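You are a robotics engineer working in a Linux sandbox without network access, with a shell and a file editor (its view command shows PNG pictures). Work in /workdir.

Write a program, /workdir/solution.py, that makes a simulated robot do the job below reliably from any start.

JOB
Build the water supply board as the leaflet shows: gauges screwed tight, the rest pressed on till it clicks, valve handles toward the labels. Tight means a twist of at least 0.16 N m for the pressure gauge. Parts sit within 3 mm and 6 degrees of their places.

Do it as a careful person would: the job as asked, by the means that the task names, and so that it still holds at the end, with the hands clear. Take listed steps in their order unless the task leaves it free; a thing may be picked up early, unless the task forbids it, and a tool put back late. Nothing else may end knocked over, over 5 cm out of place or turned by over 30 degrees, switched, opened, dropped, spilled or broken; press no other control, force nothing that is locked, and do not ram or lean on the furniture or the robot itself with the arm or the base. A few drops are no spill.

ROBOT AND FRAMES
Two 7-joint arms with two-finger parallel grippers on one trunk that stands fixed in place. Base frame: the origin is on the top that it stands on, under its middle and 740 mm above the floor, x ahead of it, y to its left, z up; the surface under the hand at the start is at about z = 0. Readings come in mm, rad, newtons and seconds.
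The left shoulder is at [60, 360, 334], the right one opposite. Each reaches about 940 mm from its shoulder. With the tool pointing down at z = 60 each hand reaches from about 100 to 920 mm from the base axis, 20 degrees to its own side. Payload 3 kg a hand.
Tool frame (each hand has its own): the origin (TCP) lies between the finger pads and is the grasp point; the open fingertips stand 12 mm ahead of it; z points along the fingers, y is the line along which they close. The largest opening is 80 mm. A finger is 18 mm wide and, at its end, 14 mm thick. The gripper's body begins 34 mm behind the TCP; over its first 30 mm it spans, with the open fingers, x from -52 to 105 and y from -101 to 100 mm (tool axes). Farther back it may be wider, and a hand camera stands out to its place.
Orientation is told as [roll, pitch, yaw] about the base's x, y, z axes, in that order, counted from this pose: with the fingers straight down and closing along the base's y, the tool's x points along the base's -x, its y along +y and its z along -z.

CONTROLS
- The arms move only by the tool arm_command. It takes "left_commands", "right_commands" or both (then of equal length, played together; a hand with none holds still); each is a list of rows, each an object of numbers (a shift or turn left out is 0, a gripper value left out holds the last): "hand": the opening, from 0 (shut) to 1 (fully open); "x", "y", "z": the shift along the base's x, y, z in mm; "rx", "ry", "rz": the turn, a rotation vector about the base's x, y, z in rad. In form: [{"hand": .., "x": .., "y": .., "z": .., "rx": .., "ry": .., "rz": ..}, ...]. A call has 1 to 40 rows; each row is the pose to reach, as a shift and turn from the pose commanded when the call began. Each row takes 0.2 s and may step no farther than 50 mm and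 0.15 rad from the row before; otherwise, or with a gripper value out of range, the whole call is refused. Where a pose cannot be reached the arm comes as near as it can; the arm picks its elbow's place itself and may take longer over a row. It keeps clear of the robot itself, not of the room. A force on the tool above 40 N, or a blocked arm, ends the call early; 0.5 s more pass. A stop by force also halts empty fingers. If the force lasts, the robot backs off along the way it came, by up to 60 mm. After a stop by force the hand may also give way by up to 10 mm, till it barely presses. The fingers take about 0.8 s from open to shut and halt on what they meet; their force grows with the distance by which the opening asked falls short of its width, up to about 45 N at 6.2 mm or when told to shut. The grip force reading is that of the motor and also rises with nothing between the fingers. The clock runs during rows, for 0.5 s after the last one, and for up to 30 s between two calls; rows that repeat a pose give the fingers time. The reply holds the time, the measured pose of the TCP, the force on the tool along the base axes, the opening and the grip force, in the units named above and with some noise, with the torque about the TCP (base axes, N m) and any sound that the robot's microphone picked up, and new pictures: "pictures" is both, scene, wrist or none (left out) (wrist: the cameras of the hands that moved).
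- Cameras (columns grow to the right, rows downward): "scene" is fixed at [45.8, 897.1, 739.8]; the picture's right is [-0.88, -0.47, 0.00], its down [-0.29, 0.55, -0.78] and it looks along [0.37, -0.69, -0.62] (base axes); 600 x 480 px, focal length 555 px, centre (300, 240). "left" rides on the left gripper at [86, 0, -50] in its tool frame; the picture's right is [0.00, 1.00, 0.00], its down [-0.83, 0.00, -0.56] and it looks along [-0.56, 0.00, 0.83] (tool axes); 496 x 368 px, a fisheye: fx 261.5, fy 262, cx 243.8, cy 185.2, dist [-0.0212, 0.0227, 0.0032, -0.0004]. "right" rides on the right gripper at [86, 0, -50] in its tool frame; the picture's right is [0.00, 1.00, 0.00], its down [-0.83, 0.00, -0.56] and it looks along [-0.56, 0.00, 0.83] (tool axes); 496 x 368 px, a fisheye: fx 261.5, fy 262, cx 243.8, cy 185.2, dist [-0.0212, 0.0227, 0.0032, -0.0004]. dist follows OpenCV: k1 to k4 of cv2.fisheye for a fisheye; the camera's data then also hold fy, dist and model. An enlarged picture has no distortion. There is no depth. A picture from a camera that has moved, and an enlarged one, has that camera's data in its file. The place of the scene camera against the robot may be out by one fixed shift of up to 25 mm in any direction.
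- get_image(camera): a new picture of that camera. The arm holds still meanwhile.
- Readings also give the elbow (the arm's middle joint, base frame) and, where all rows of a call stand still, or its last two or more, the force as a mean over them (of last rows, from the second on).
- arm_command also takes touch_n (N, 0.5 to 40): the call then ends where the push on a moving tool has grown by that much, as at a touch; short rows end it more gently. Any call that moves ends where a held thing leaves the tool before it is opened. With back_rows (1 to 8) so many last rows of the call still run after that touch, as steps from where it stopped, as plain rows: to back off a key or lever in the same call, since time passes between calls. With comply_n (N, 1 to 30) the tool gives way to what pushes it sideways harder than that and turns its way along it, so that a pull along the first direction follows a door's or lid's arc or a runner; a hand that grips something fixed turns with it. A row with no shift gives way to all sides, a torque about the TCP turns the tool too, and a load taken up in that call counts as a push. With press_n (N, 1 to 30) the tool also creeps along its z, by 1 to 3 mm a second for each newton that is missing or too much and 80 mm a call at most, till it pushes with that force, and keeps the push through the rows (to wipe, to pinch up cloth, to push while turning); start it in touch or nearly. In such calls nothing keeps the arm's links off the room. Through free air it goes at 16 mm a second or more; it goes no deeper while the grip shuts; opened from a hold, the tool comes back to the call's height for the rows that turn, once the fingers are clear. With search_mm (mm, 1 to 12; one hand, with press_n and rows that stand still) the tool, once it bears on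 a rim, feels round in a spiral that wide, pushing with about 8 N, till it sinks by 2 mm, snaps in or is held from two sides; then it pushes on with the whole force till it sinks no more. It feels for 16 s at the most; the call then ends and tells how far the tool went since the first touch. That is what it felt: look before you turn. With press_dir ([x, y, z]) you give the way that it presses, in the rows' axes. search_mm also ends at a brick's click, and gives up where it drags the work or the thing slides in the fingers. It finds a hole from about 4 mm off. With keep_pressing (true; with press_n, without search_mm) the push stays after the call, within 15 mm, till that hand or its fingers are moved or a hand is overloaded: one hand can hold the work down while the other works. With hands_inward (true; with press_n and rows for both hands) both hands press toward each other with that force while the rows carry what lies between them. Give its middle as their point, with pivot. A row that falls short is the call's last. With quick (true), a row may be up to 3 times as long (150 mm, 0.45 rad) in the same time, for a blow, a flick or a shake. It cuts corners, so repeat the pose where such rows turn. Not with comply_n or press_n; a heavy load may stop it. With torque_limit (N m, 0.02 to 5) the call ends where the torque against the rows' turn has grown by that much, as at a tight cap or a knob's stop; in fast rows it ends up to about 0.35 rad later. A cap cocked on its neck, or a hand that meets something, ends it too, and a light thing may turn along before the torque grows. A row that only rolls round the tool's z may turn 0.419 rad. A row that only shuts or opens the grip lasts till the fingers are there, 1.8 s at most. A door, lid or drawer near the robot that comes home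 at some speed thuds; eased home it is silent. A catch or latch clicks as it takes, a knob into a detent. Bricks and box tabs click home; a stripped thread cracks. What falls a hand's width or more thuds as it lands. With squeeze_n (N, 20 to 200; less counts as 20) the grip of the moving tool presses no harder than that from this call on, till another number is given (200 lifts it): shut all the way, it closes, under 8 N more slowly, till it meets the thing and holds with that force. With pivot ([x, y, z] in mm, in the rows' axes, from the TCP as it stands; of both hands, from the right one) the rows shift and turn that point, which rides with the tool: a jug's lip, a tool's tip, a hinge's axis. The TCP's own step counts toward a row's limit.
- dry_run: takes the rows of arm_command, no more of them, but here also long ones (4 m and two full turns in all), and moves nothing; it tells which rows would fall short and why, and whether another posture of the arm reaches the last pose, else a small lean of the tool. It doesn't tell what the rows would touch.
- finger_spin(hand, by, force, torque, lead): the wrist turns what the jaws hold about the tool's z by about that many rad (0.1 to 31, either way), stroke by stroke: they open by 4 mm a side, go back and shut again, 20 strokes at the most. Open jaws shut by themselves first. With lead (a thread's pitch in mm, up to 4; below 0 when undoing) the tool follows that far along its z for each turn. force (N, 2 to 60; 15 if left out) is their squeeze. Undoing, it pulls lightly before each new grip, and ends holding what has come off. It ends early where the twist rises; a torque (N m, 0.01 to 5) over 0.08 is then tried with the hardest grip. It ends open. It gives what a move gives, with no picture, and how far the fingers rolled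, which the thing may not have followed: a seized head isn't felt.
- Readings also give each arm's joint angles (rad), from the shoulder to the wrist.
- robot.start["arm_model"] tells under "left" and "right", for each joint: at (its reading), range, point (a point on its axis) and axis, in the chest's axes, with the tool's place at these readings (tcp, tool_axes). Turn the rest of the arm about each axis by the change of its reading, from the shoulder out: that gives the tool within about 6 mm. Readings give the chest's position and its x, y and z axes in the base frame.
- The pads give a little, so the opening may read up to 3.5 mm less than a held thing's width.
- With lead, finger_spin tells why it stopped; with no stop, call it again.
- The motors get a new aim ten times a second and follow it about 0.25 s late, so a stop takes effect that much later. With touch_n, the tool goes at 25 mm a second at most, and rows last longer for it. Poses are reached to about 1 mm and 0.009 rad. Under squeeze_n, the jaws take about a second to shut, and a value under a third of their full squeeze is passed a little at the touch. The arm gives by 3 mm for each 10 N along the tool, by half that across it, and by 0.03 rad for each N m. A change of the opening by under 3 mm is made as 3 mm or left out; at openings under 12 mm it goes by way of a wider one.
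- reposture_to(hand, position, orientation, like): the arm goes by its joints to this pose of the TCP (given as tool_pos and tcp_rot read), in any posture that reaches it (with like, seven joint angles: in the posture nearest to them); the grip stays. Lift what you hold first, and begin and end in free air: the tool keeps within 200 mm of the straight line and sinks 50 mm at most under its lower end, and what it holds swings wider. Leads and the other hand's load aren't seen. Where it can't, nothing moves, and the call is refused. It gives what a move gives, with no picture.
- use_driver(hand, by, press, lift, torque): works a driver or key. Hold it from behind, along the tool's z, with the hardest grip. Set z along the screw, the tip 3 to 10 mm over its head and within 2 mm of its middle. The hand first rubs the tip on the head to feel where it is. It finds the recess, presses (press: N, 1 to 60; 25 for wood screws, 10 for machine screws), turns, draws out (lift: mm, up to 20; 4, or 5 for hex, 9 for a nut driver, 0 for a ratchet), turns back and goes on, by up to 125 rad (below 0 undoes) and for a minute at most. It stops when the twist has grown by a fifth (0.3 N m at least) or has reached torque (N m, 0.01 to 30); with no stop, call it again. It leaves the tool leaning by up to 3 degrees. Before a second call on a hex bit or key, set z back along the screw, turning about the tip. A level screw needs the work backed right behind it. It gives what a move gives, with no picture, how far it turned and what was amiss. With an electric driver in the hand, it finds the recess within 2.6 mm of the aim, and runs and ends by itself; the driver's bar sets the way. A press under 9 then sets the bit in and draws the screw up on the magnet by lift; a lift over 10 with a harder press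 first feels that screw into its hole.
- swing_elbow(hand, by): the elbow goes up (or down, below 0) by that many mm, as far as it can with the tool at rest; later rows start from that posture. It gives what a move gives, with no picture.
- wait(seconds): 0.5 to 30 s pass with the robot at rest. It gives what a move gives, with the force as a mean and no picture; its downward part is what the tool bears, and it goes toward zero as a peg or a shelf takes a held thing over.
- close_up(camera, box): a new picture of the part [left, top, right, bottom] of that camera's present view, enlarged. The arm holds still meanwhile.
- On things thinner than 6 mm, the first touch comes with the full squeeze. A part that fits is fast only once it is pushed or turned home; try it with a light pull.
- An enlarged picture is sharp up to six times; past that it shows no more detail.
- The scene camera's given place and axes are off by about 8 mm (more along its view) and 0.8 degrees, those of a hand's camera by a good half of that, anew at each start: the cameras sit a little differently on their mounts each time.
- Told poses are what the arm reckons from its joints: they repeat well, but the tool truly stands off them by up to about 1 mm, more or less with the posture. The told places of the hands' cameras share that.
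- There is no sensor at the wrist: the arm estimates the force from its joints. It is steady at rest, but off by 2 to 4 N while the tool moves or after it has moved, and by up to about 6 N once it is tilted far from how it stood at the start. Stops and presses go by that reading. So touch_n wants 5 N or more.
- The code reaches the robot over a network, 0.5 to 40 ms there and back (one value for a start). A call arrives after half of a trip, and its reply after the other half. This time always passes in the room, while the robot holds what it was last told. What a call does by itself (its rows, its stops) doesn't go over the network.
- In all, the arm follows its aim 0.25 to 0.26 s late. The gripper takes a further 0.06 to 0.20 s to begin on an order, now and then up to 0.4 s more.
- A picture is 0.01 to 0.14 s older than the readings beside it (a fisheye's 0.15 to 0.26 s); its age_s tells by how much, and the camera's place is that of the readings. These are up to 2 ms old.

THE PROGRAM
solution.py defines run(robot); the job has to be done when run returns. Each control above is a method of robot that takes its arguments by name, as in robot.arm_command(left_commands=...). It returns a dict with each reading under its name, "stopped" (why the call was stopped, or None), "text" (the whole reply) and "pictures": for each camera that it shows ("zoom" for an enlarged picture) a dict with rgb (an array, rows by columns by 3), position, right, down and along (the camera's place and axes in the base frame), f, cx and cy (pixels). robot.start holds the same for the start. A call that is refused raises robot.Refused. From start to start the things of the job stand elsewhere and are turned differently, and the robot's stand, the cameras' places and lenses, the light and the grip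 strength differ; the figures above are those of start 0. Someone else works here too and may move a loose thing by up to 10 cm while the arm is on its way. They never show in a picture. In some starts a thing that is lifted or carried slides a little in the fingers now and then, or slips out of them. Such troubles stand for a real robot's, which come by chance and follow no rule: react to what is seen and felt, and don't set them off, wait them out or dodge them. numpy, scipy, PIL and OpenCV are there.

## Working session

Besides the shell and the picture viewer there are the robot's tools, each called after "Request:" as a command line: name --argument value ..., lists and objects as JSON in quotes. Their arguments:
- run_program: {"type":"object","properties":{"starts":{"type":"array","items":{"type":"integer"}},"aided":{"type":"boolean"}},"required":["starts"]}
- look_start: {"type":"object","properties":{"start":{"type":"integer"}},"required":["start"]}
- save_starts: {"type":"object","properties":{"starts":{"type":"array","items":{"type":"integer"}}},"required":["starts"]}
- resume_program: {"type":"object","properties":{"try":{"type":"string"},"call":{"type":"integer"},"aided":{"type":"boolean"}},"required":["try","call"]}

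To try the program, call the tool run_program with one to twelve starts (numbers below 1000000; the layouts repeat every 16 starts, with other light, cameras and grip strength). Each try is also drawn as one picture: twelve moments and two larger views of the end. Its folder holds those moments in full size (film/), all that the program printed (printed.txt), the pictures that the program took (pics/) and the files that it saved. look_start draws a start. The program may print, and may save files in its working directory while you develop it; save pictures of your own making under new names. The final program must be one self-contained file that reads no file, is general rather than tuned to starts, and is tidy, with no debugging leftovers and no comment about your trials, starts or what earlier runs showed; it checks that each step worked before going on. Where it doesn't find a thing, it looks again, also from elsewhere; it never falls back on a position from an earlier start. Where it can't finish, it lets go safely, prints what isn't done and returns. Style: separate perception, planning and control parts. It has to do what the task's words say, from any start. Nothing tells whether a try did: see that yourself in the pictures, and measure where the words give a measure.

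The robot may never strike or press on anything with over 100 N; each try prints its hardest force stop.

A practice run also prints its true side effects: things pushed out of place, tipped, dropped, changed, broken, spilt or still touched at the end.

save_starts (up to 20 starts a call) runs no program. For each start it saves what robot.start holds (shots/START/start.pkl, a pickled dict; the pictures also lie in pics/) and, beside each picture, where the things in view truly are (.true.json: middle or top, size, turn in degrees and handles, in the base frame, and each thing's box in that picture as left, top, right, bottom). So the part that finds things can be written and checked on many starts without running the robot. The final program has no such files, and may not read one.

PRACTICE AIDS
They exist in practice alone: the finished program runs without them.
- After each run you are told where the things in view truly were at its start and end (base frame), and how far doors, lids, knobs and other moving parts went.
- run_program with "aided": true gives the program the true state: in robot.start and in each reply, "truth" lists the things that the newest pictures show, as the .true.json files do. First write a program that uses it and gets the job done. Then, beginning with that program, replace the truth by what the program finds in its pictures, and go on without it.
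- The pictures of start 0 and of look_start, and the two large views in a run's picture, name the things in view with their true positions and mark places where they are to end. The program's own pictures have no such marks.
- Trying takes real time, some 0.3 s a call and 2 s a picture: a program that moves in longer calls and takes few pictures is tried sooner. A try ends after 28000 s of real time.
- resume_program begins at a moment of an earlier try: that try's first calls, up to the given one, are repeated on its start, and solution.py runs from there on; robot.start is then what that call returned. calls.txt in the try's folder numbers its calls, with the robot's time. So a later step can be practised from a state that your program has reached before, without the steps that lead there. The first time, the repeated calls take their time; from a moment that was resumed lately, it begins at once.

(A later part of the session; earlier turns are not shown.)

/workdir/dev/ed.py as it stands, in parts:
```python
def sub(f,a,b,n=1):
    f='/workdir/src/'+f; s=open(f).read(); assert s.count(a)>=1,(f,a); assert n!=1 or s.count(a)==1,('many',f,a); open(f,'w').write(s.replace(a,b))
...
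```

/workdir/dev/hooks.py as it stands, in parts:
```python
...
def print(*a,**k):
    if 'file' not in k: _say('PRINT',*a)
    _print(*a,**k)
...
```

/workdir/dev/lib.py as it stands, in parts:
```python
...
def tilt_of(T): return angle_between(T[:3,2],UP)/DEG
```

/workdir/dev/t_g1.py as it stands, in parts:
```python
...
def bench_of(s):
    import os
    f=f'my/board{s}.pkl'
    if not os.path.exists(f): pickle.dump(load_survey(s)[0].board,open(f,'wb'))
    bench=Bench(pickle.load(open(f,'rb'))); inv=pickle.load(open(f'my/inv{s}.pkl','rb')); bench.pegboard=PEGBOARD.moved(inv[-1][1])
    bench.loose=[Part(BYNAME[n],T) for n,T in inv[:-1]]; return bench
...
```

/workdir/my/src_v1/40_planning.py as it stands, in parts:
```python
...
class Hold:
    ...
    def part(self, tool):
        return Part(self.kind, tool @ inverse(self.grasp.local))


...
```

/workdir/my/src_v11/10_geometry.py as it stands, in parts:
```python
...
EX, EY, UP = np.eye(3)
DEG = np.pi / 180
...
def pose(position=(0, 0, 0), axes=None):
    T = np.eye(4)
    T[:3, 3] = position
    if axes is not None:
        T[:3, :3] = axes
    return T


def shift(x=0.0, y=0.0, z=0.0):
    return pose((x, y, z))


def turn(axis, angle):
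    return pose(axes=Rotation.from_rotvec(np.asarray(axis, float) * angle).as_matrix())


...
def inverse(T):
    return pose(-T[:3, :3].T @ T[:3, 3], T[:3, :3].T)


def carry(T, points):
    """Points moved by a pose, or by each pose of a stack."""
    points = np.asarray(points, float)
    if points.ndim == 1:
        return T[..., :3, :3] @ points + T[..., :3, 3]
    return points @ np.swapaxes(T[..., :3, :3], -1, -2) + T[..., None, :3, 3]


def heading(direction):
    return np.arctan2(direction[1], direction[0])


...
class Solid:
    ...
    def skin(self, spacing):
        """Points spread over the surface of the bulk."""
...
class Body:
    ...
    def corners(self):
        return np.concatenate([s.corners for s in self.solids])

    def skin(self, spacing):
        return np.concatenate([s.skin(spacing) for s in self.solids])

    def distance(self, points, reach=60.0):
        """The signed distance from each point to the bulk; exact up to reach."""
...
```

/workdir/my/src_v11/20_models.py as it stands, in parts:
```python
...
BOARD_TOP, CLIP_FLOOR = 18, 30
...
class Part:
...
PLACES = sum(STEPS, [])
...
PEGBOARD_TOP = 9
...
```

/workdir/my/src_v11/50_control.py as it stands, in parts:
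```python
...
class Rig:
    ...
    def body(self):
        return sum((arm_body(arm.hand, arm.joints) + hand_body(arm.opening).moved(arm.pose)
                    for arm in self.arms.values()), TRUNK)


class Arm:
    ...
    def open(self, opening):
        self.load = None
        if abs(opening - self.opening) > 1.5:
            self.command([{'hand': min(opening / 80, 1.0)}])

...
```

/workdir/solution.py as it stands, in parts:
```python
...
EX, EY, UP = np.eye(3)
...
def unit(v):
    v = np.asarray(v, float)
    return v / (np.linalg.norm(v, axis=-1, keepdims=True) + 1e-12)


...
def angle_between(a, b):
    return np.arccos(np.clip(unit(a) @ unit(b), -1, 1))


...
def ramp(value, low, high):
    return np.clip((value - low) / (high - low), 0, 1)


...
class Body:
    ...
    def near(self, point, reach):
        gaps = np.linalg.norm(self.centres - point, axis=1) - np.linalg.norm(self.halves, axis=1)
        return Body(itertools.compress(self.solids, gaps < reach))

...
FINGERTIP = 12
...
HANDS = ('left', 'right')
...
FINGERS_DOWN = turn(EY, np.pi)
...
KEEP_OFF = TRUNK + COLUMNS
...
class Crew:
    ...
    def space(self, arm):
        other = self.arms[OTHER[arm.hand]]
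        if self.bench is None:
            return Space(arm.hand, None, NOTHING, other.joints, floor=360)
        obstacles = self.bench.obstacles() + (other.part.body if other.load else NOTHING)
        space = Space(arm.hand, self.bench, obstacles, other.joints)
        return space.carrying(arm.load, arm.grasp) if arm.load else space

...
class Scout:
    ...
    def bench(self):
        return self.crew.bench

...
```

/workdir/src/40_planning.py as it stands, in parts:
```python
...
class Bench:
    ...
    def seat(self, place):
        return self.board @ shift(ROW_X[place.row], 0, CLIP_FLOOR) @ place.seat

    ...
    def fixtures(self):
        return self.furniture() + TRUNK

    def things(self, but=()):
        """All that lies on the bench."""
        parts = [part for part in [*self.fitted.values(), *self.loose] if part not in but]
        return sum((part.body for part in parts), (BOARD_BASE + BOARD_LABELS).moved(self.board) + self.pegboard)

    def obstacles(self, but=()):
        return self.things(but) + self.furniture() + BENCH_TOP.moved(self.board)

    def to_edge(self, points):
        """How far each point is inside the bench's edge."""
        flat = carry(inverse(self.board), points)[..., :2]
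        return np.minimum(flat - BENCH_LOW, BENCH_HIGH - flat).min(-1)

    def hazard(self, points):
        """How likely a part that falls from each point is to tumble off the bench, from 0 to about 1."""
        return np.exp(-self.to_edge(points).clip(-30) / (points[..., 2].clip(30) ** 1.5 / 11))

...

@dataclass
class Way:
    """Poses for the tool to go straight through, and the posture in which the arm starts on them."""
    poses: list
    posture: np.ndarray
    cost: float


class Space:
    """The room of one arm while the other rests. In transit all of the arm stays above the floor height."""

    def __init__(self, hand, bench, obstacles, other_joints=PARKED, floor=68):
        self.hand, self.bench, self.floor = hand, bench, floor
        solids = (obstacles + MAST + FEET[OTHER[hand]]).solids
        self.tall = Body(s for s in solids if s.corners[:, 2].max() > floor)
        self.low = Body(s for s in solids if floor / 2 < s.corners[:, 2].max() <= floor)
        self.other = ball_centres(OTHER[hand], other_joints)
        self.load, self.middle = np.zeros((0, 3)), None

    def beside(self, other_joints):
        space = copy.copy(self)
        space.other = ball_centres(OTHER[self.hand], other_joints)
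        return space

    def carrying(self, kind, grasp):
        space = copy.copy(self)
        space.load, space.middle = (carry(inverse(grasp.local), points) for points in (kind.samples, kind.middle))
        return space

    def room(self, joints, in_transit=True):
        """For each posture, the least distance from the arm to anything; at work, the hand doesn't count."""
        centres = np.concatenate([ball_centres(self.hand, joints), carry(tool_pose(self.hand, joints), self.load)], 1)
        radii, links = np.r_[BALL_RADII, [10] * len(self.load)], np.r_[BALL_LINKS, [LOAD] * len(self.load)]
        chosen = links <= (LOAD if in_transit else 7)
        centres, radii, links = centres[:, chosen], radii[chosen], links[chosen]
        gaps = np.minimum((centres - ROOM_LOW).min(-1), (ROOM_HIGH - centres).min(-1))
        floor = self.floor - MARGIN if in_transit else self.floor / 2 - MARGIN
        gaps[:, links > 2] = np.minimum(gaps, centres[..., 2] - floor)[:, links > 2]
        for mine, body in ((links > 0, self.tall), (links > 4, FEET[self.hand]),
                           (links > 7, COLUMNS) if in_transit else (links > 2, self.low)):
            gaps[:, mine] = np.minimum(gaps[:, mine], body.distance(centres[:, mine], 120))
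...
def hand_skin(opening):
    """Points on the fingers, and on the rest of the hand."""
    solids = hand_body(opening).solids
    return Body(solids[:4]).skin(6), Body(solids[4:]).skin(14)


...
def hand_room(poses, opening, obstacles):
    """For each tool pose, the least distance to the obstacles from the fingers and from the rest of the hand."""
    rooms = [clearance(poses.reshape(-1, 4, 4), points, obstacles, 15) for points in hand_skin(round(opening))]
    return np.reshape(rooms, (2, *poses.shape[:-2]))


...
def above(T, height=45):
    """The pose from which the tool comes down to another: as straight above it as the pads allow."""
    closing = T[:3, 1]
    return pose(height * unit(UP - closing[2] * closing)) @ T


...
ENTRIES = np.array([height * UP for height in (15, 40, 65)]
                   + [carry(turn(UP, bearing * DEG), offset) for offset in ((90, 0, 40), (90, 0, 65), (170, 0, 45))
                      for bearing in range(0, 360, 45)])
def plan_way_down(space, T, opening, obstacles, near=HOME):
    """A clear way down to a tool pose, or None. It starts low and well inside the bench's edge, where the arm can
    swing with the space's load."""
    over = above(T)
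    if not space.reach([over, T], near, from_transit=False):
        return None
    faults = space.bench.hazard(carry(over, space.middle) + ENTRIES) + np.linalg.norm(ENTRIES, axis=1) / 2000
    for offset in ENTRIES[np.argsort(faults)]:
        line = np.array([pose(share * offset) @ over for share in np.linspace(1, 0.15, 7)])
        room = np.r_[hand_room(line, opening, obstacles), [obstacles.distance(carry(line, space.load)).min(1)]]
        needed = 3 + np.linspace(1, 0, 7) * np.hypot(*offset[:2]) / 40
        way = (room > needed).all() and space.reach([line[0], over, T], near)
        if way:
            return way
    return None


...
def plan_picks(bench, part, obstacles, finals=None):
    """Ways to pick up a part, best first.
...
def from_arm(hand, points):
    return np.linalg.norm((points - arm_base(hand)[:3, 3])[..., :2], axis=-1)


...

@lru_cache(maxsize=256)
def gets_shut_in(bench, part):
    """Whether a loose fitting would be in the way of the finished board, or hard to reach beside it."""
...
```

View /workdir/my/z4.png

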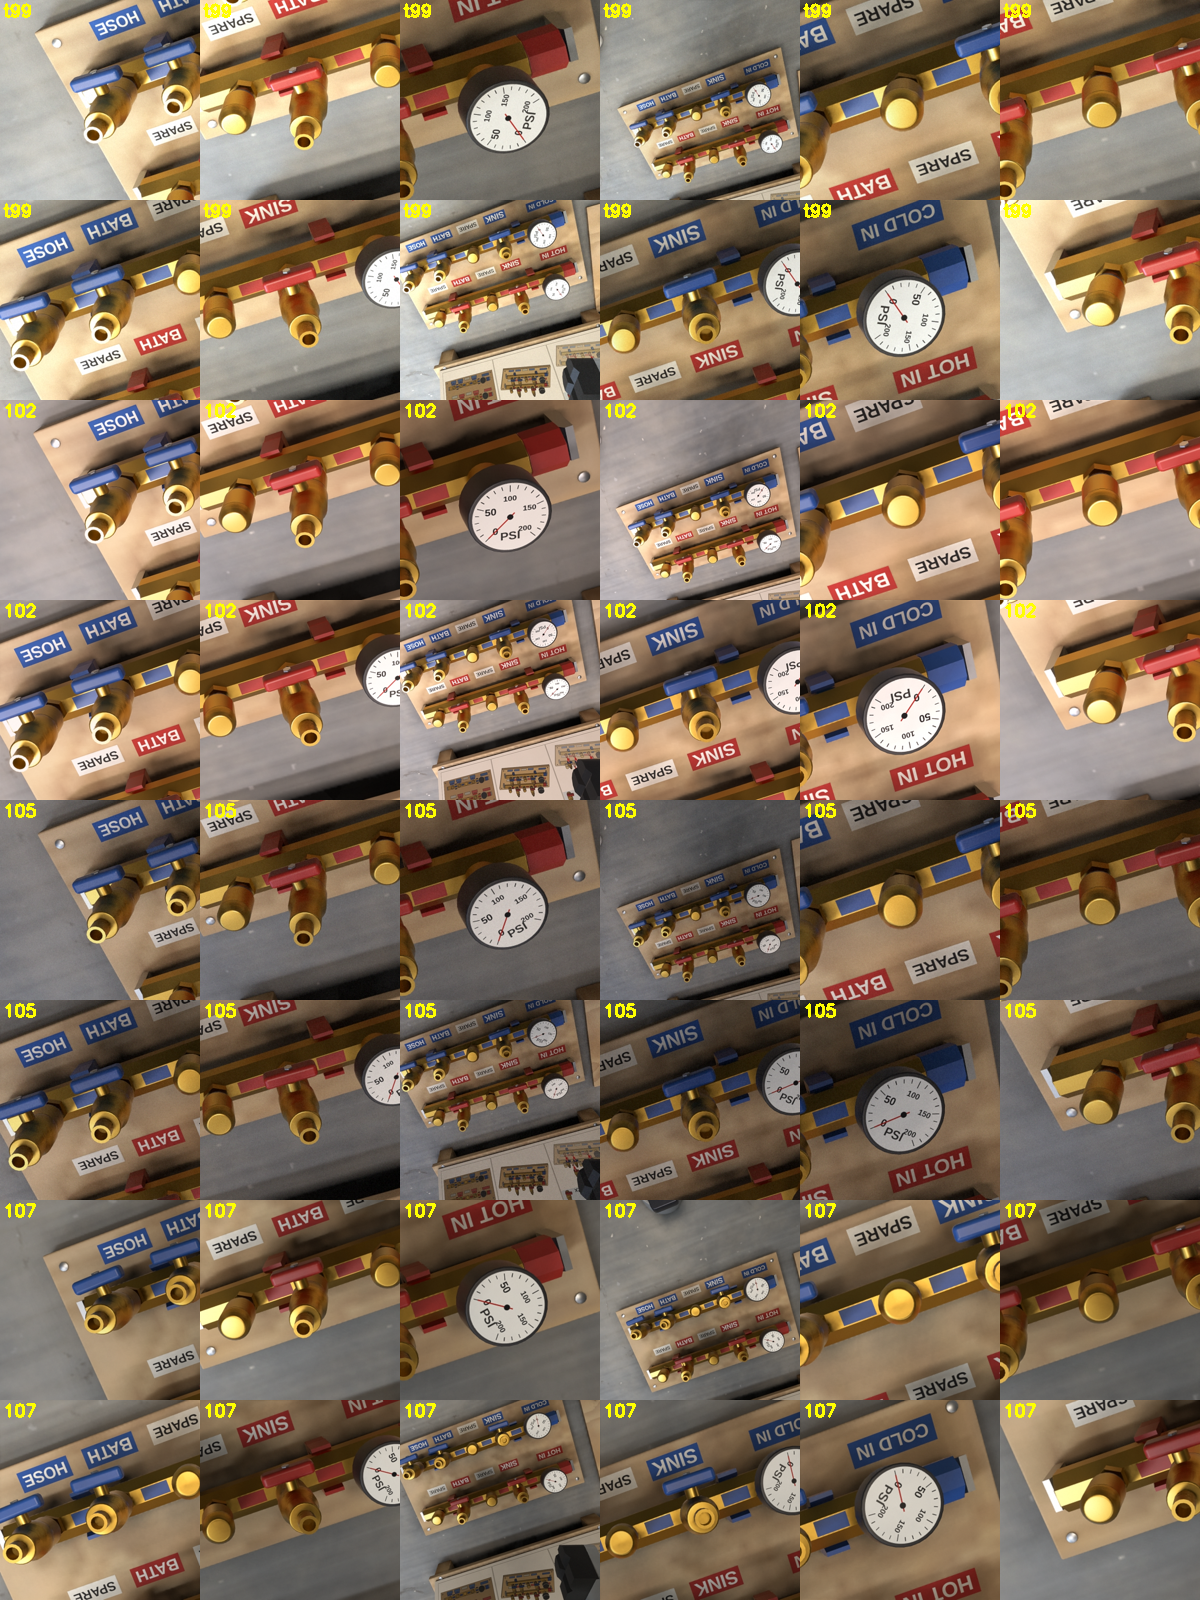

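```bash
cd /workdir; export OMP_NUM_THREADS=1 OPENBLAS_NUM_THREADS=1; cat > dev/t_z5.py <<'E'
# parts dropped at random: where is there no grip?
import sys; argv=sys.argv; __name__='x'
exec(open('/workdir/dev/t_g1.py').read())
def case(seed):
    r=np.random.default_rng(seed); s=int(r.choice([0,1,2,3,5,8,15,4])); b=bench_of(s); b.loose=[]
    n=int(r.integers(2,12)); b.fitted={p:Part(p.kind,b.seat(p)) for p in PLACES[:n]}; kind=PLACES[n].kind
    hard=b.things()+b.fixtures()
    while True:
        T=turn(UP,r.uniform(0,6.3))@kind.rests[r.integers(len(kind.rests))]@pose(-kind.middle)
        T=pose(carry(b.board,(r.uniform(-300,260),r.uniform(-380,380),0))*(1,1,0))@T; T=shift(z=-carry(T,kind.body.corners())[:,2].min())@T
        for z in (0,PEGBOARD_TOP,BOARD_TOP+0.6):
            p=Part(kind,shift(z=z)@T)
            if hard.distance(p.body.skin(4)).min()>-0.4 and (z==0 or hard.distance(p.centre*(1,1,0)+(z-1)*UP)<0): b.loose=[p]; return s,n,b,p
def pdesc(b,p): return f'{p.kind.name} at{carry(inverse(b.board),p.centre).round().astype(int).tolist()} t{tilt_of(p.pose):.0f} yaw{heading(p.pose[:3,2])/DEG:.0f}'
if len(argv)>2:
    t0=time.time(); k=0
    for seed in range(int(argv[1]),int(argv[2])):
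        s,n,b,p=case(seed); k+=1
        if not any(plan_picks(b,p,b.obstacles([p]))): print(seed,'layout',s,'fitted',n,pdesc(b,p),flush=True)
        if time.time()-t0>520: break
    print('cases',k)
E
(timeout 575 python dev/t_z5.py 0 600 > my/ga.txt 2>&1 & timeout 575 python dev/t_z5.py 1000 1600 > my/gb.txt 2>&1; wait); cat my/ga.txt my/gb.txt | cut -c1-150
```

```text
1 layout 3 fitted 7 blue valve at[164, -69, 15] t94 yaw18
29 layout 4 fitted 2 end stop at[-151, -282, 13] t90 yaw-27
38 layout 1 fitted 6 gauge at[168, -3, 20] t50 yaw-166
39 layout 4 fitted 7 blue valve at[-171, -210, 19] t122 yaw62
58 layout 5 fitted 5 end stop at[-183, 263, 16] t0 yaw0
67 layout 15 fitted 6 gauge at[-175, -371, 23] t90 yaw152
79 layout 0 fitted 11 red valve at[-13, 90, 37] t122 yaw-68
87 layout 5 fitted 7 blue valve at[2, 2, 34] t94 yaw-22
112 layout 1 fitted 3 gauge at[163, -181, 20] t50 yaw59
120 layout 2 fitted 10 red valve at[4, -96, 34] t94 yaw-112
129 layout 5 fitted 5 end stop at[-191, 353, 16] t130 yaw-149
139 layout 3 fitted 6 gauge at[-259, 342, 19] t50 yaw-31
155 layout 0 fitted 5 end stop at[-182, 278, 11] t90 yaw172
168 layout 3 fitted 4 end stop at[152, 78, 16] t130 yaw44
172 layout 2 fitted 3 gauge at[-292, -81, 19] t50 yaw28
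198 layout 3 fitted 9 blue valve at[-270, -374, 39] t0 yaw0
207 layout 0 fitted 4 end stop at[171, -163, 16] t130 yaw113
252 layout 15 fitted 7 blue valve at[158, -158, 19] t122 yaw-98
263 layout 15 fitted 5 end stop at[-222, -178, 16] t130 yaw-32
271 layout 4 fitted 9 blue valve at[-160, -234, 19] t122 yaw35
308 layout 8 fitted 8 blue valve at[-174, 344, 23] t58 yaw139
326 layout 1 fitted 2 end stop at[174, -129, 13] t90 yaw52
330 layout 5 fitted 11 red valve at[-146, 269, 19] t122 yaw78
352 layout 2 fitted 4 end stop at[-133, 168, 16] t130 yaw-61
355 layout 3 fitted 4 end stop at[-205, -332, 16] t130 yaw-161
376 layout 2 fitted 6 gauge at[-189, -310, 24] t90 yaw-111
382 layout 0 fitted 4 end stop at[172, 15, 11] t90 yaw130
387 layout 2 fitted 5 end stop at[169, 18, 12] t90 yaw-76
435 layout 8 fitted 9 blue valve at[-183, -345, 19] t122 yaw71
442 layout 5 fitted 6 gauge at[-139, 153, 19] t50 yaw-134
444 layout 8 fitted 10 red valve at[-93, 64, 41] t58 yaw-91
447 layout 3 fitted 8 blue valve at[21, 140, 33] t94 yaw66
451 layout 8 fitted 6 gauge at[-201, -295, 19] t50 yaw169
464 layout 1 fitted 7 blue valve at[-203, -339, 20] t122 yaw-160
473 layout 2 fitted 9 blue valve at[-153, -274, 19] t122 yaw-135
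486 layout 2 fitted 10 red valve at[-299, -72, 19] t122 yaw25
506 layout 5 fitted 5 end stop at[-94, 124, 31] t90 yaw-33
541 layout 2 fitted 9 blue valve at[-20, 119, 42] t58 yaw119
546 layout 2 fitted 9 blue valve at[-12, 158, 34] t94 yaw-130
560 layout 15 fitted 6 gauge at[-2, 71, 37] t50 yaw-127
579 layout 4 fitted 4 end stop at[135, -65, 13] t90 yaw-138
582 layout 8 fitted 4 end stop at[-228, 230, 16] t130 yaw-92
584 layout 2 fitted 11 red valve at[-93, 22, 37] t122 yaw79
590 layout 5 fitted 9 blue valve at[-178, 179, 23] t58 yaw35
cases 600
1006 layout 5 fitted 5 end stop at[-167, 228, 16] t130 yaw7
1012 layout 8 fitted 5 end stop at[182, -5, 12] t90 yaw42
1014 layout 5 fitted 6 gauge at[172, 112, 19] t50 yaw54
1022 layout 15 fitted 2 end stop at[142, -91, 16] t130 yaw-2
1024 layout 5 fitted 5 end stop at[172, -60, 12] t90 yaw156
1033 layout 5 fitted 10 red valve at[4, 57, 34] t94 yaw113
1035 layout 1 fitted 5 end stop at[189, -9, 17] t130 yaw-118
1075 layout 4 fitted 9 blue valve at[-155, -226, 24] t58 yaw-99
1093 layout 15 fitted 9 blue valve at[-28, 20, 41] t58 yaw104
1104 layout 4 fitted 2 end stop at[-240, 341, 17] t130 yaw164
1110 layout 8 fitted 6 gauge at[-297, 195, 19] t50 yaw-159
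1149 layout 4 fitted 7 blue valve at[163, -135, 19] t122 yaw-95
1159 layout 3 fitted 10 red valve at[145, 35, 19] t122 yaw89
1163 layout 8 fitted 4 end stop at[-25, 153, 30] t90 yaw-6
1173 layout 1 fitted 8 blue valve at[181, 131, 20] t122 yaw76
1176 layout 3 fitted 10 red valve at[-296, 37, 19] t122 yaw-142
1202 layout 8 fitted 2 end stop at[-181, 280, 16] t130 yaw64
1209 layout 3 fitted 5 end stop at[-171, -262, 12] t90 yaw82
1211 layout 15 fitted 6 gauge at[-192, 344, 19] t50 yaw-159
1214 layout 2 fitted 11 red valve at[-208, 111, 19] t122 yaw-125
1215 layout 1 fitted 2 end stop at[-142, 22, 17] t130 yaw70
1230 layout 3 fitted 2 end stop at[-290, -138, 16] t130 yaw90
1232 layout 2 fitted 11 red valve at[163, 39, 23] t58 yaw49
1234 layout 4 fitted 11 red valve at[-153, -137, 16] t94 yaw47
1255 layout 5 fitted 2 end stop at[-259, 141, 16] t130 yaw-98
1260 layout 5 fitted 6 gauge at[-178, 203, 19] t50 yaw34
1261 layout 15 fitted 5 end stop at[-152, -352, 16] t130 yaw57
1268 layout 15 fitted 11 red valve at[-161, -221, 15] t94 yaw130
1275 layout 2 fitted 2 end stop at[239, 256, 16] t130 yaw-174
1294 layout 1 fitted 2 end stop at[174, -70, 13] t90 yaw-1
1305 layout 5 fitted 11 red valve at[-174, 192, 15] t94 yaw172
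1316 layout 15 fitted 7 blue valve at[-168, -319, 15] t94 yaw55
1317 layout 5 fitted 7 blue valve at[-189, 347, 19] t122 yaw-20
1349 layout 8 fitted 4 end stop at[-171, 308, 16] t130 yaw106
1381 layout 2 fitted 9 blue valve at[-98, 120, 42] t58 yaw-62
1384 layout 4 fitted 5 end stop at[159, -73, 17] t130 yaw-157
1399 layout 8 fitted 7 blue valve at[175, -92, 15] t94 yaw-38
1402 layout 1 fitted 6 gauge at[-161, -288, 20] t50 yaw-145
1403 layout 4 fitted 5 end stop at[-177, -306, 13] t90 yaw31
1418 layout 5 fitted 7 blue valve at[2, 34, 34] t94 yaw121
1421 layout 1 fitted 11 red valve at[-165, -145, 16] t94 yaw73
1434 layout 8 fitted 2 end stop at[-179, 265, 12] t90 yaw116
1458 layout 4 fitted 2 end stop at[-176, -245, 13] t90 yaw2
1459 layout 2 fitted 7 blue valve at[-134, -116, 39] t0 yaw0
1464 layout 2 fitted 4 end stop at[-297, 57, 16] t130 yaw146
1494 layout 3 fitted 8 blue valve at[-16, 73, 37] t122 yaw90
1501 layout 4 fitted 3 gauge at[224, -253, 20] t50 yaw-35
1503 layout 1 fitted 11 red valve at[-216, -359, 20] t122 yaw-151
1509 layout 0 fitted 3 gauge at[-196, -264, 18] t50 yaw-62
1513 layout 4 fitted 5 end stop at[-217, 349, 17] t130 yaw156
1521 layout 3 fitted 6 gauge at[-299, 344, 19] t50 yaw-136
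1540 layout 2 fitted 6 gauge at[-111, -202, 38] t50 yaw68
1558 layout 3 fitted 4 end stop at[-198, -157, 15] t0 yaw0
1572 layout 1 fitted 5 end stop at[150, 28, 17] t130 yaw70
1577 layout 1 fitted 2 end stop at[137, -1, 17] t130 yaw59
1580 layout 1 fitted 7 blue valve at[167, 4, 24] t58 yaw94
1583 layout 15 fitted 4 end stop at[161, -127, 16] t130 yaw-80
1587 layout 15 fitted 9 blue valve at[-282, 278, 23] t58 yaw-173
1591 layout 4 fitted 3 gauge at[-177, -305, 24] t90 yaw27
1599 layout 3 fitted 11 red valve at[105, 56, 33] t94 yaw113
cases 600
```

```bash
cd /workdir; export OMP_NUM_THREADS=1 OPENBLAS_NUM_THREADS=1; rm -rf my/src_v12; cp -r src my/src_v12; cp solution.py my/solution_v12.py; cat my/ga.txt my/gb.txt | grep layout > my/nogrip.txt; python - <<'E'
exec(open('/workdir/dev/ed.py').read())
sub('40_planning.py',"""    faults = space.bench.hazard(carry(over, space.middle) + ENTRIES) + np.linalg.norm(ENTRIES, axis=1) / 2000
""","""    faults = np.linalg.norm(ENTRIES, axis=1) / 2000
    if space.middle is not None:
        faults += space.bench.hazard(carry(over, space.middle) + ENTRIES)
""")
sub('40_planning.py',"""        room = np.r_[hand_room(line, opening, obstacles), [obstacles.distance(carry(line, space.load)).min(1)]]
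""","""        load_room = obstacles.distance(carry(line, space.load)).min(1, initial=np.inf)
        room = np.r_[hand_room(line, opening, obstacles), [load_room]]
""")
sub('40_planning.py','''@lru_cache(maxsize=256)
def gets_shut_in''','''@dataclass
class Push:
    """A level stroke of one fingertip against a part, from the end of a way down."""
    hand: str
    opening: float
    way: Way
    stroke: np.ndarray


def random_strokes(part, opening, chance, count=3000):
    """Tool poses with the lower fingertip beside a part, the directions from there to points in it, and how far
    these lines pass from its middle."""
    ahead = unit(chance.normal(size=(count, 3)) * (1, 1, 0))
    aims = 0.7 * (chance.choice(part.body.skin(5), count) - part.centre)
    tips = part.centre + aims - ahead * chance.uniform(15, 50, (count, 1))
    tips[:, 2] = part.body.corners()[:, 2].min() + 8 + chance.exponential(6, count)
    leans = Rotation.from_rotvec(chance.normal(0, 0.45, (count, 3)) * (1, 1, 0))
    yaws = Rotation.from_rotvec(chance.uniform(-np.pi, np.pi, (count, 1)) * UP)
    tools = [pose(tip, axes) @ FINGERS_DOWN for tip, axes in zip(tips, (leans * yaws).as_matrix())]
    starts = [T @ shift(0, np.copysign(opening / 2 + 7, T[2, 1]), 4 - FINGERTIP) for T in tools]
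    return np.array(starts), ahead, np.abs(np.cross(aims, ahead)[:, 2])


def rated_strokes(bench, part, opening, chance):
    """Strokes for which the hand and the part have room, as (merit, start, stroke). Those are best that drive the
    part toward more room or turn it, and that don't send it toward the bench's edge."""
    def free_for(flags):
        return marks[np.cumprod(flags, 1).sum(1) - 1]

    body, marks = part.body, np.arange(0, 81, 5)
    nearby = (bench.obstacles([part]) + KEEP_OFF).near(part.centre, 330 + part.kind.radius)
    walls = (bench.things([part]) + bench.fixtures()).near(part.centre, 200 + part.kind.radius)
    starts, ahead, levers = random_strokes(part, opening, chance)
    chosen = np.flatnonzero(hand_room(starts, opening, nearby + body).min(0) > 2.5)[:120]
    if not len(chosen):
        return []
    starts, ahead, levers = starts[chosen], ahead[chosen], levers[chosen]
    lines = np.array([[pose(mark * way) @ start for mark in marks] for start, way in zip(starts, ahead)])
    gaps = walls.distance(body.skin(8) + 3 * UP + (lines - starts[:, None])[:, :, None, :3, 3], 5).min(-1)
    idle = free_for(hand_room(lines, opening, body)[0] > -1.5)
    drive = np.minimum(free_for(hand_room(lines, opening, nearby).min(0) > 2) - idle,
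                       free_for(gaps > gaps[:, :1].clip(None, 2) - 1)).clip(0, 45)
    share = 1 / (1 + (2 * levers / part.kind.radius) ** 2)
    turning = (drive * (1 - share) / (levers + 1)).clip(0, 1)
    room = walls.distance(part.centre + 25 * UP + (share * drive)[:, None] * ahead, 150)
    merits = (room + 15 * turning + 0.2 * drive - 10 * starts[:, 2, 2]
              - 60 * ramp(bench.to_edge(part.centre + 200 * ahead), 60, -60))
    return [(merits[k], starts[k], (idle[k] + drive[k]) * ahead[k]) for k in np.flatnonzero(drive > 10)]


def plan_pushes(bench, part, chance):
    """Ways to shift a part that can't be gripped as it lies, best first."""
    obstacles = bench.obstacles() + KEEP_OFF
    strokes = [(*entry, opening) for opening in (0, 40, 80) for entry in rated_strokes(bench, part, opening, chance)]
    spaces = [Space(hand, bench, bench.obstacles()) for hand in HANDS]
    for _, start, stroke, opening in sorted(strokes, key=lambda entry: -entry[0]):
        if hand_room(np.array([above(start, height) for height in range(5, 50, 8)]), opening, obstacles).min() > 2:
            ways = {space.hand: plan_way_down(space, start, opening, obstacles) for space in spaces}
            for hand in sorted(filter(ways.get, ways), key=lambda hand: ways[hand].cost):
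                yield Push(hand, opening, ways[hand], stroke)


@lru_cache(maxsize=256)
def gets_shut_in''')
E
awk 'length>120' src/*.py
cat > dev/t_z6.py <<'E'
# pushes on the cases without a grip, with a crude quasi-static world
import sys; A=sys.argv; sys.argv=A[:1]
exec(open('/workdir/dev/t_z5.py').read())
def grad(body,p):
    return unit(np.array([body.distance(p+0.5*e)-body.distance(p-0.5*e) for e in (EX,EY)]+[0]))
def world(b,p,push):
    walls=b.things([p])+b.fixtures(); c2=(0.5*p.kind.radius)**2; local=p.kind.body.skin(5); F=np.concatenate(hand_skin(round(push.opening))); L=np.linalg.norm(push.stroke)
    d0=min(walls.distance(carry(p.pose,local)+3*UP).min(),0)
    def mv(at,n,pen):
        c=p.centre; m=np.cross(at-c,n)[2]; k=min(pen,2)/(1+m*m/c2); p.pose=pose(c+k*n)@turn(UP,k*m/c2)@pose(-c)@p.pose
    for s in np.arange(0,L+1,2):
        pts=carry(push.way.poses[2],F)+s*push.stroke/L
        for it in range(8):
            body=p.body; d=body.distance(pts,5); k=d.argmin(); sk=carry(p.pose,local)+3*UP; w=walls.distance(sk,5); j=w.argmin()
            if d[k]>-0.3 and w[j]>d0-0.3: break
            if d[k]<-0.3: mv(pts[k],unit(-grad(body,pts[k])+0.3*push.stroke/L),-d[k])
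            if w[j]<d0-0.3: mv(sk[j],grad(walls,sk[j]),d0-w[j])
        else:
            if min(d[k],w[j]-d0)<-2.5: return 'jam'
    return ''
seeds=[int(l.split()[0]) for l in open('/workdir/my/nogrip.txt')][int(A[1])::int(A[2])]
for seed in seeds:
    s,n,b,p=case(seed); out=f'{seed} L{s} n{n} {pdesc(b,p)} col{min(from_arm(h,p.centre) for h in HANDS):.0f}:'; t0=time.time(); res='STUCK'
    for k in range(5):
        push=next(plan_pushes(b,p,np.random.default_rng(k)),None)
        if not push:
            out+=' none'
            if out.count('none')>1: res='NOPUSH'; break
            continue
        c=p.centre; y=heading(p.pose[:3,2]); j=world(b,p,push); T=push.way.poses[2]
        out+=f' [o{push.opening} l{angle_between(T[:3,2],-UP)/DEG:.0f} s{np.linalg.norm(push.stroke):.0f} d{(p.centre-c)[:2].round().astype(int).tolist()} r{(heading(p.pose[:3,2])-y)/DEG:.0f}{j}]'
        if any(plan_picks(b,p,b.obstacles([p]))): res='OK'; break
    print(res,out,f'{time.time()-t0:.0f}s',flush=True)
E
(timeout 570 python dev/t_z6.py 0 2 > my/ga.txt 2>&1 & timeout 570 python dev/t_z6.py 1 2 > my/gb.txt 2>&1; wait); cat my/ga.txt my/gb.txt | sort | cut -c1-230
```

```text
NOPUSH 1 L3 n7 blue valve at[164, -69, 15] t94 yaw18 col472: none none 1s
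NOPUSH 1006 L5 n5 end stop at[-167, 228, 16] t130 yaw7 col109: none none 0s
NOPUSH 1012 L8 n5 end stop at[182, -5, 12] t90 yaw42 col553: none none 0s
NOPUSH 1014 L5 n6 gauge at[172, 112, 19] t50 yaw54 col468: [o40 l39 s60 d[2, 42] r-1] none none 1s
NOPUSH 1024 L5 n5 end stop at[172, -60, 12] t90 yaw156 col548: none none 0s
NOPUSH 1033 L5 n10 red valve at[4, 57, 34] t94 yaw113 col344: none none 1s
NOPUSH 1035 L1 n5 end stop at[189, -9, 17] t130 yaw-118 col521: none none 0s
NOPUSH 1075 L4 n9 blue valve at[-155, -226, 24] t58 yaw-99 col117: [o40 l51 s20 d[-6, 3] r2] none none 2s
NOPUSH 1093 L15 n9 blue valve at[-28, 20, 41] t58 yaw104 col405: none none 1s
NOPUSH 1110 L8 n6 gauge at[-297, 195, 19] t50 yaw-159 col123: none none 1s
NOPUSH 112 L1 n3 gauge at[163, -181, 20] t50 yaw59 col439: [o80 l30 s40 d[11, 28] r-6] none none 1s
NOPUSH 1163 L8 n4 end stop at[-25, 153, 30] t90 yaw-6 col294: [o0 l36 s35 d[0, -22] r-9] none none 2s
NOPUSH 1173 L1 n8 blue valve at[181, 131, 20] t122 yaw76 col561: [o80 l16 s25 d[0, -16] r-0] none none 1s
NOPUSH 120 L2 n10 red valve at[4, -96, 34] t94 yaw-112 col249: none none 1s
NOPUSH 1202 L8 n2 end stop at[-181, 280, 16] t130 yaw64 col96: none none 0s
NOPUSH 1209 L3 n5 end stop at[-171, -262, 12] t90 yaw82 col100: none none 0s
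NOPUSH 1211 L15 n6 gauge at[-192, 344, 19] t50 yaw-159 col106: none none 0s
NOPUSH 1214 L2 n11 red valve at[-208, 111, 19] t122 yaw-125 col317: none none 1s
NOPUSH 1230 L3 n2 end stop at[-290, -138, 16] t130 yaw90 col118: none [o80 l53 s80 d[21, -2] r26] none 1s
NOPUSH 1232 L2 n11 red valve at[163, 39, 23] t58 yaw49 col455: none none 1s
NOPUSH 1234 L4 n11 red valve at[-153, -137, 16] t94 yaw47 col165: none [o0 l25 s60 d[-7, -29] r-55] [o80 l6 s30 d[-1, -21] r6] none 4s
NOPUSH 1255 L5 n2 end stop at[-259, 141, 16] t130 yaw-98 col124: [o80 l35 s30 d[-4, 10] r-8] none none 1s
NOPUSH 1260 L5 n6 gauge at[-178, 203, 19] t50 yaw34 col111: none none 0s
NOPUSH 1261 L15 n5 end stop at[-152, -352, 16] t130 yaw57 col126: [o80 l38 s70 d[-12, 29] r5] [o80 l49 s25 d[-12, 3] r-1] none none 1s
NOPUSH 129 L5 n5 end stop at[-191, 353, 16] t130 yaw-149 col118: [o40 l52 s25 d[-10, -11] r6] none none 1s
NOPUSH 1294 L1 n2 end stop at[174, -70, 13] t90 yaw-1 col481: [o80 l34 s55 d[7, -22] r62] none none 1s
NOPUSH 1305 L5 n11 red valve at[-174, 192, 15] t94 yaw172 col121: none none 1s
NOPUSH 1316 L15 n7 blue valve at[-168, -319, 15] t94 yaw55 col103: none none 0s
NOPUSH 1317 L5 n7 blue valve at[-189, 347, 19] t122 yaw-20 col115: [o40 l40 s45 d[-14, -8] r-15] none none 1s
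NOPUSH 1349 L8 n4 end stop at[-171, 308, 16] t130 yaw106 col99: none none 0s
NOPUSH 1399 L8 n7 blue valve at[175, -92, 15] t94 yaw-38 col544: none none 0s
NOPUSH 1402 L1 n6 gauge at[-161, -288, 20] t50 yaw-145 col113: none none 1s
NOPUSH 1403 L4 n5 end stop at[-177, -306, 13] t90 yaw31 col105: none none 0s
NOPUSH 1418 L5 n7 blue valve at[2, 34, 34] t94 yaw121 col356: none none 1s
NOPUSH 1421 L1 n11 red valve at[-165, -145, 16] t94 yaw73 col153: [o80 l16 s40 d[4, -34] r-8] none none 2s
NOPUSH 1434 L8 n2 end stop at[-179, 265, 12] t90 yaw116 col104: none none 0s
NOPUSH 1458 L4 n2 end stop at[-176, -245, 13] t90 yaw2 col93: none none 0s
NOPUSH 1459 L2 n7 blue valve at[-134, -116, 39] t0 yaw0 col124: none none 0s
NOPUSH 1494 L3 n8 blue valve at[-16, 73, 37] t122 yaw90 col414: none none 1s
NOPUSH 1503 L1 n11 red valve at[-216, -359, 20] t122 yaw-151 col115: [o0 l49 s45 d[-5, 6] r12] none none 1s
NOPUSH 1509 L0 n3 gauge at[-196, -264, 18] t50 yaw-62 col118: [o80 l30 s25 d[-5, -9] r-22] none none 1s
NOPUSH 1521 L3 n6 gauge at[-299, 344, 19] t50 yaw-136 col126: [o80 l32 s30 d[-9, 3] r-15] [o0 l38 s50 d[20, 6] r19] none none 1s
NOPUSH 1540 L2 n6 gauge at[-111, -202, 38] t50 yaw68 col109: none none 1s
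NOPUSH 155 L0 n5 end stop at[-182, 278, 11] t90 yaw172 col124: [o80 l44 s60 d[9, 35] r-323] none none 2s
NOPUSH 1558 L3 n4 end stop at[-198, -157, 15] t0 yaw0 col121: [o80 l21 s30 d[17, -19] r0] none none 1s
NOPUSH 1572 L1 n5 end stop at[150, 28, 17] t130 yaw70 col507: [o80 l24 s55 d[11, 26] r-6] none none 1s
NOPUSH 1580 L1 n7 blue valve at[167, 4, 24] t58 yaw94 col509: none none 1s
NOPUSH 1583 L15 n4 end stop at[161, -127, 16] t130 yaw-80 col466: [o80 l25 s30 d[13, 8] r-37] [o80 l52 s65 d[12, 38] r-53] none none 1s
NOPUSH 1587 L15 n9 blue valve at[-282, 278, 23] t58 yaw-173 col137: [o80 l0 s30 d[0, 14] r7] none none 1s
NOPUSH 1591 L4 n3 gauge at[-177, -305, 24] t90 yaw27 col104: none [o80 l48 s25 d[-7, -6] r14] [o80 l75 s55 d[-27, -18] r-39] none 2s
NOPUSH 172 L2 n3 gauge at[-292, -81, 19] t50 yaw28 col144: [o80 l52 s65 d[38, -6] r-17] [o80 l53 s75 d[44, 1] r-23] none none 1s
NOPUSH 198 L3 n9 blue valve at[-270, -374, 39] t0 yaw0 col120: [o0 l55 s80 d[-52, 7] r0] none none 1s
NOPUSH 271 L4 n9 blue valve at[-160, -234, 19] t122 yaw35 col110: none none 0s
NOPUSH 29 L4 n2 end stop at[-151, -282, 13] t90 yaw-27 col120: [o0 l28 s30 d[-7, 6] r-12] [o80 l25 s45 d[-6, -6] r-27] none none 2s
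NOPUSH 308 L8 n8 blue valve at[-174, 344, 23] t58 yaw139 col100: none none 0s
NOPUSH 326 L1 n2 end stop at[174, -129, 13] t90 yaw52 col461: none [o80 l51 s30 d[6, 11] r5] none 1s
NOPUSH 330 L5 n11 red valve at[-146, 269, 19] t122 yaw78 col125: [o80 l19 s40 d[-5, -31] r-0] [o40 l23 s25 d[-11, 4] r-3] none none 2s
NOPUSH 355 L3 n4 end stop at[-205, -332, 16] t130 yaw-161 col102: none none 0s
NOPUSH 376 L2 n6 gauge at[-189, -310, 24] t90 yaw-111 col109: none none 0s
NOPUSH 382 L0 n4 end stop at[172, 15, 11] t90 yaw130 col563: none none 0s
NOPUSH 387 L2 n5 end stop at[169, 18, 12] t90 yaw-76 col448: none none 0s
NOPUSH 39 L4 n7 blue valve at[-171, -210, 19] t122 yaw62 col108: none none 0s
NOPUSH 435 L8 n9 blue valve at[-183, -345, 19] t122 yaw71 col106: none none 0s
NOPUSH 444 L8 n10 red valve at[-93, 64, 41] t58 yaw-91 col307: none none 1s
NOPUSH 447 L3 n8 blue valve at[21, 140, 33] t94 yaw66 col436: none [o40 l38 s35 d[1, -12] r-11] none 3s
NOPUSH 451 L8 n6 gauge at[-201, -295, 19] t50 yaw169 col130: [o40 l26 s45 d[-6, -17] r9] none none 1s
NOPUSH 464 L1 n7 blue valve at[-203, -339, 20] t122 yaw-160 col106: none none 1s
NOPUSH 473 L2 n9 blue valve at[-153, -274, 19] t122 yaw-135 col96: none none 0s
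NOPUSH 506 L5 n5 end stop at[-94, 124, 31] t90 yaw-33 col225: none none 1s
NOPUSH 541 L2 n9 blue valve at[-20, 119, 42] t58 yaw119 col382: none none 1s
NOPUSH 560 L15 n6 gauge at[-2, 71, 37] t50 yaw-127 col437: [o80 l26 s30 d[-8, -19] r-1] none none 1s
NOPUSH 58 L5 n5 end stop at[-183, 263, 16] t0 yaw0 col87: none none 0s
NOPUSH 582 L8 n4 end stop at[-228, 230, 16] t130 yaw-92 col94: none none 0s
NOPUSH 584 L2 n11 red valve at[-93, 22, 37] t122 yaw79 col260: none none 1s
NOPUSH 67 L15 n6 gauge at[-175, -371, 23] t90 yaw152 col115: [o80 l41 s20 d[-12, 4] r-3] none none 1s
NOPUSH 79 L0 n11 red valve at[-13, 90, 37] t122 yaw-68 col376: none none 1s
NOPUSH 87 L5 n7 blue valve at[2, 2, 34] t94 yaw-22 col378: none none 1s
OK 1022 L15 n2 end stop at[142, -91, 16] t130 yaw-2 col464: [o40 l21 s70 d[13, -27] r26] 0s
OK 1104 L4 n2 end stop at[-240, 341, 17] t130 yaw164 col128: [o80 l29 s55 d[43, -3] r-19] 1s
OK 1149 L4 n7 blue valve at[163, -135, 19] t122 yaw-95 col448: [o80 l29 s55 d[-4, -41] r-9] 0s
OK 1159 L3 n10 red valve at[145, 35, 19] t122 yaw89 col506: [o40 l33 s65 d[-2, 48] r2] [o80 l34 s40 d[19, -13] r20] 2s
OK 1176 L3 n10 red valve at[-296, 37, 19] t122 yaw-142 col292: [o0 l19 s60 d[23, 16] r21] 1s
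OK 1215 L1 n2 end stop at[-142, 22, 17] t130 yaw70 col307: [o40 l30 s55 d[-22, -38] r35] 1s
OK 1275 L2 n2 end stop at[239, 256, 16] t130 yaw-174 col527: [o40 l30 s60 d[-44, 3] r52] 1s
OK 1381 L2 n9 blue valve at[-98, 120, 42] t58 yaw-62 col347: [o0 l39 s35 d[2, -19] r25] 3s
OK 1384 L4 n5 end stop at[159, -73, 17] t130 yaw-157 col465: [o80 l29 s55 d[7, -25] r304] none [o40 l37 s50 d[-15, 21] r14] 1s
OK 139 L3 n6 gauge at[-259, 342, 19] t50 yaw-31 col125: [o0 l28 s75 d[-22, 10] r-31] 1s
OK 1464 L2 n4 end stop at[-297, 57, 16] t130 yaw146 col273: [o80 l27 s60 d[-4, -19] r-38] 1s
OK 1501 L4 n3 gauge at[224, -253, 20] t50 yaw-35 col492: [o80 l55 s75 d[29, -18] r70] 0s
OK 1513 L4 n5 end stop at[-217, 349, 17] t130 yaw156 col128: [o80 l29 s55 d[28, 13] r-4] 0s
OK 1599 L3 n11 red valve at[105, 56, 33] t94 yaw113 col487: none [o80 l26 s55 d[12, 16] r51] 2s
OK 168 L3 n4 end stop at[152, 78, 16] t130 yaw44 col537: [o80 l24 s55 d[15, 25] r-29] 1s
OK 207 L0 n4 end stop at[171, -163, 16] t130 yaw113 col481: [o80 l10 s35 d[12, 7] r37] 0s
OK 252 L15 n7 blue valve at[158, -158, 19] t122 yaw-98 col453: [o80 l10 s40 d[10, 4] r24] 1s
OK 352 L2 n4 end stop at[-133, 168, 16] t130 yaw-61 col357: [o40 l14 s55 d[-17, -33] r45] 1s
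OK 38 L1 n6 gauge at[168, -3, 20] t50 yaw-166 col506: [o80 l37 s25 d[-1, -8] r14] 1s
OK 442 L5 n6 gauge at[-139, 153, 19] t50 yaw-134 col172: none [o80 l52 s45 d[3, 33] r-39] 1s
OK 546 L2 n9 blue valve at[-12, 158, 34] t94 yaw-130 col413: [o0 l24 s30 d[3, -13] r-21] [o80 l40 s40 d[5, -6] r-22] 3s
OK 579 L4 n4 end stop at[135, -65, 13] t90 yaw-138 col447: [o80 l24 s50 d[-1, 15] r-18] 1s
OK 590 L5 n9 blue valve at[-178, 179, 23] t58 yaw35 col125: none [o80 l41 s35 d[14, 14] r-20] 1s
STUCK 1268 L15 n11 red valve at[-161, -221, 15] t94 yaw130 col138: [o80 l23 s55 d[-18, 20] r19] [o80 l8 s20 d[-1, -8] r6] [o80 l15 s35 d[-5, -11] r-17] none [o40 l20 s35 d[4, -13] r8] 7s
STUCK 1577 L1 n2 end stop at[137, -1, 17] t130 yaw59 col480: [o40 l21 s80 d[-6, -20] r-2] [o80 l26 s80 d[3, 31] r76] [o40 l17 s50 d[30, 1] r20] none [o80 l23 s35 d[9, -14] r-2] 2s
STUCK 263 L15 n5 end stop at[-222, -178, 16] t130 yaw-32 col136: [o0 l25 s55 d[37, -25] r-13] [o40 l22 s35 d[16, -18] r-3] [o80 l22 s50 d[10, -21] r1] [o80 l19 s35 d[-20, 16] r7] [o80 l48 s80 d[36, -29] r-6] 2s
STUCK 486 L2 n10 red valve at[-299, -72, 19] t122 yaw25 col155: [o80 l40 s50 d[40, 13] r6] [o0 l21 s35 d[0, -10] r-27] [o80 l43 s65 d[43, 1] r-17] none [o80 l48 s35 d[-2, -14] r5] 10s
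```

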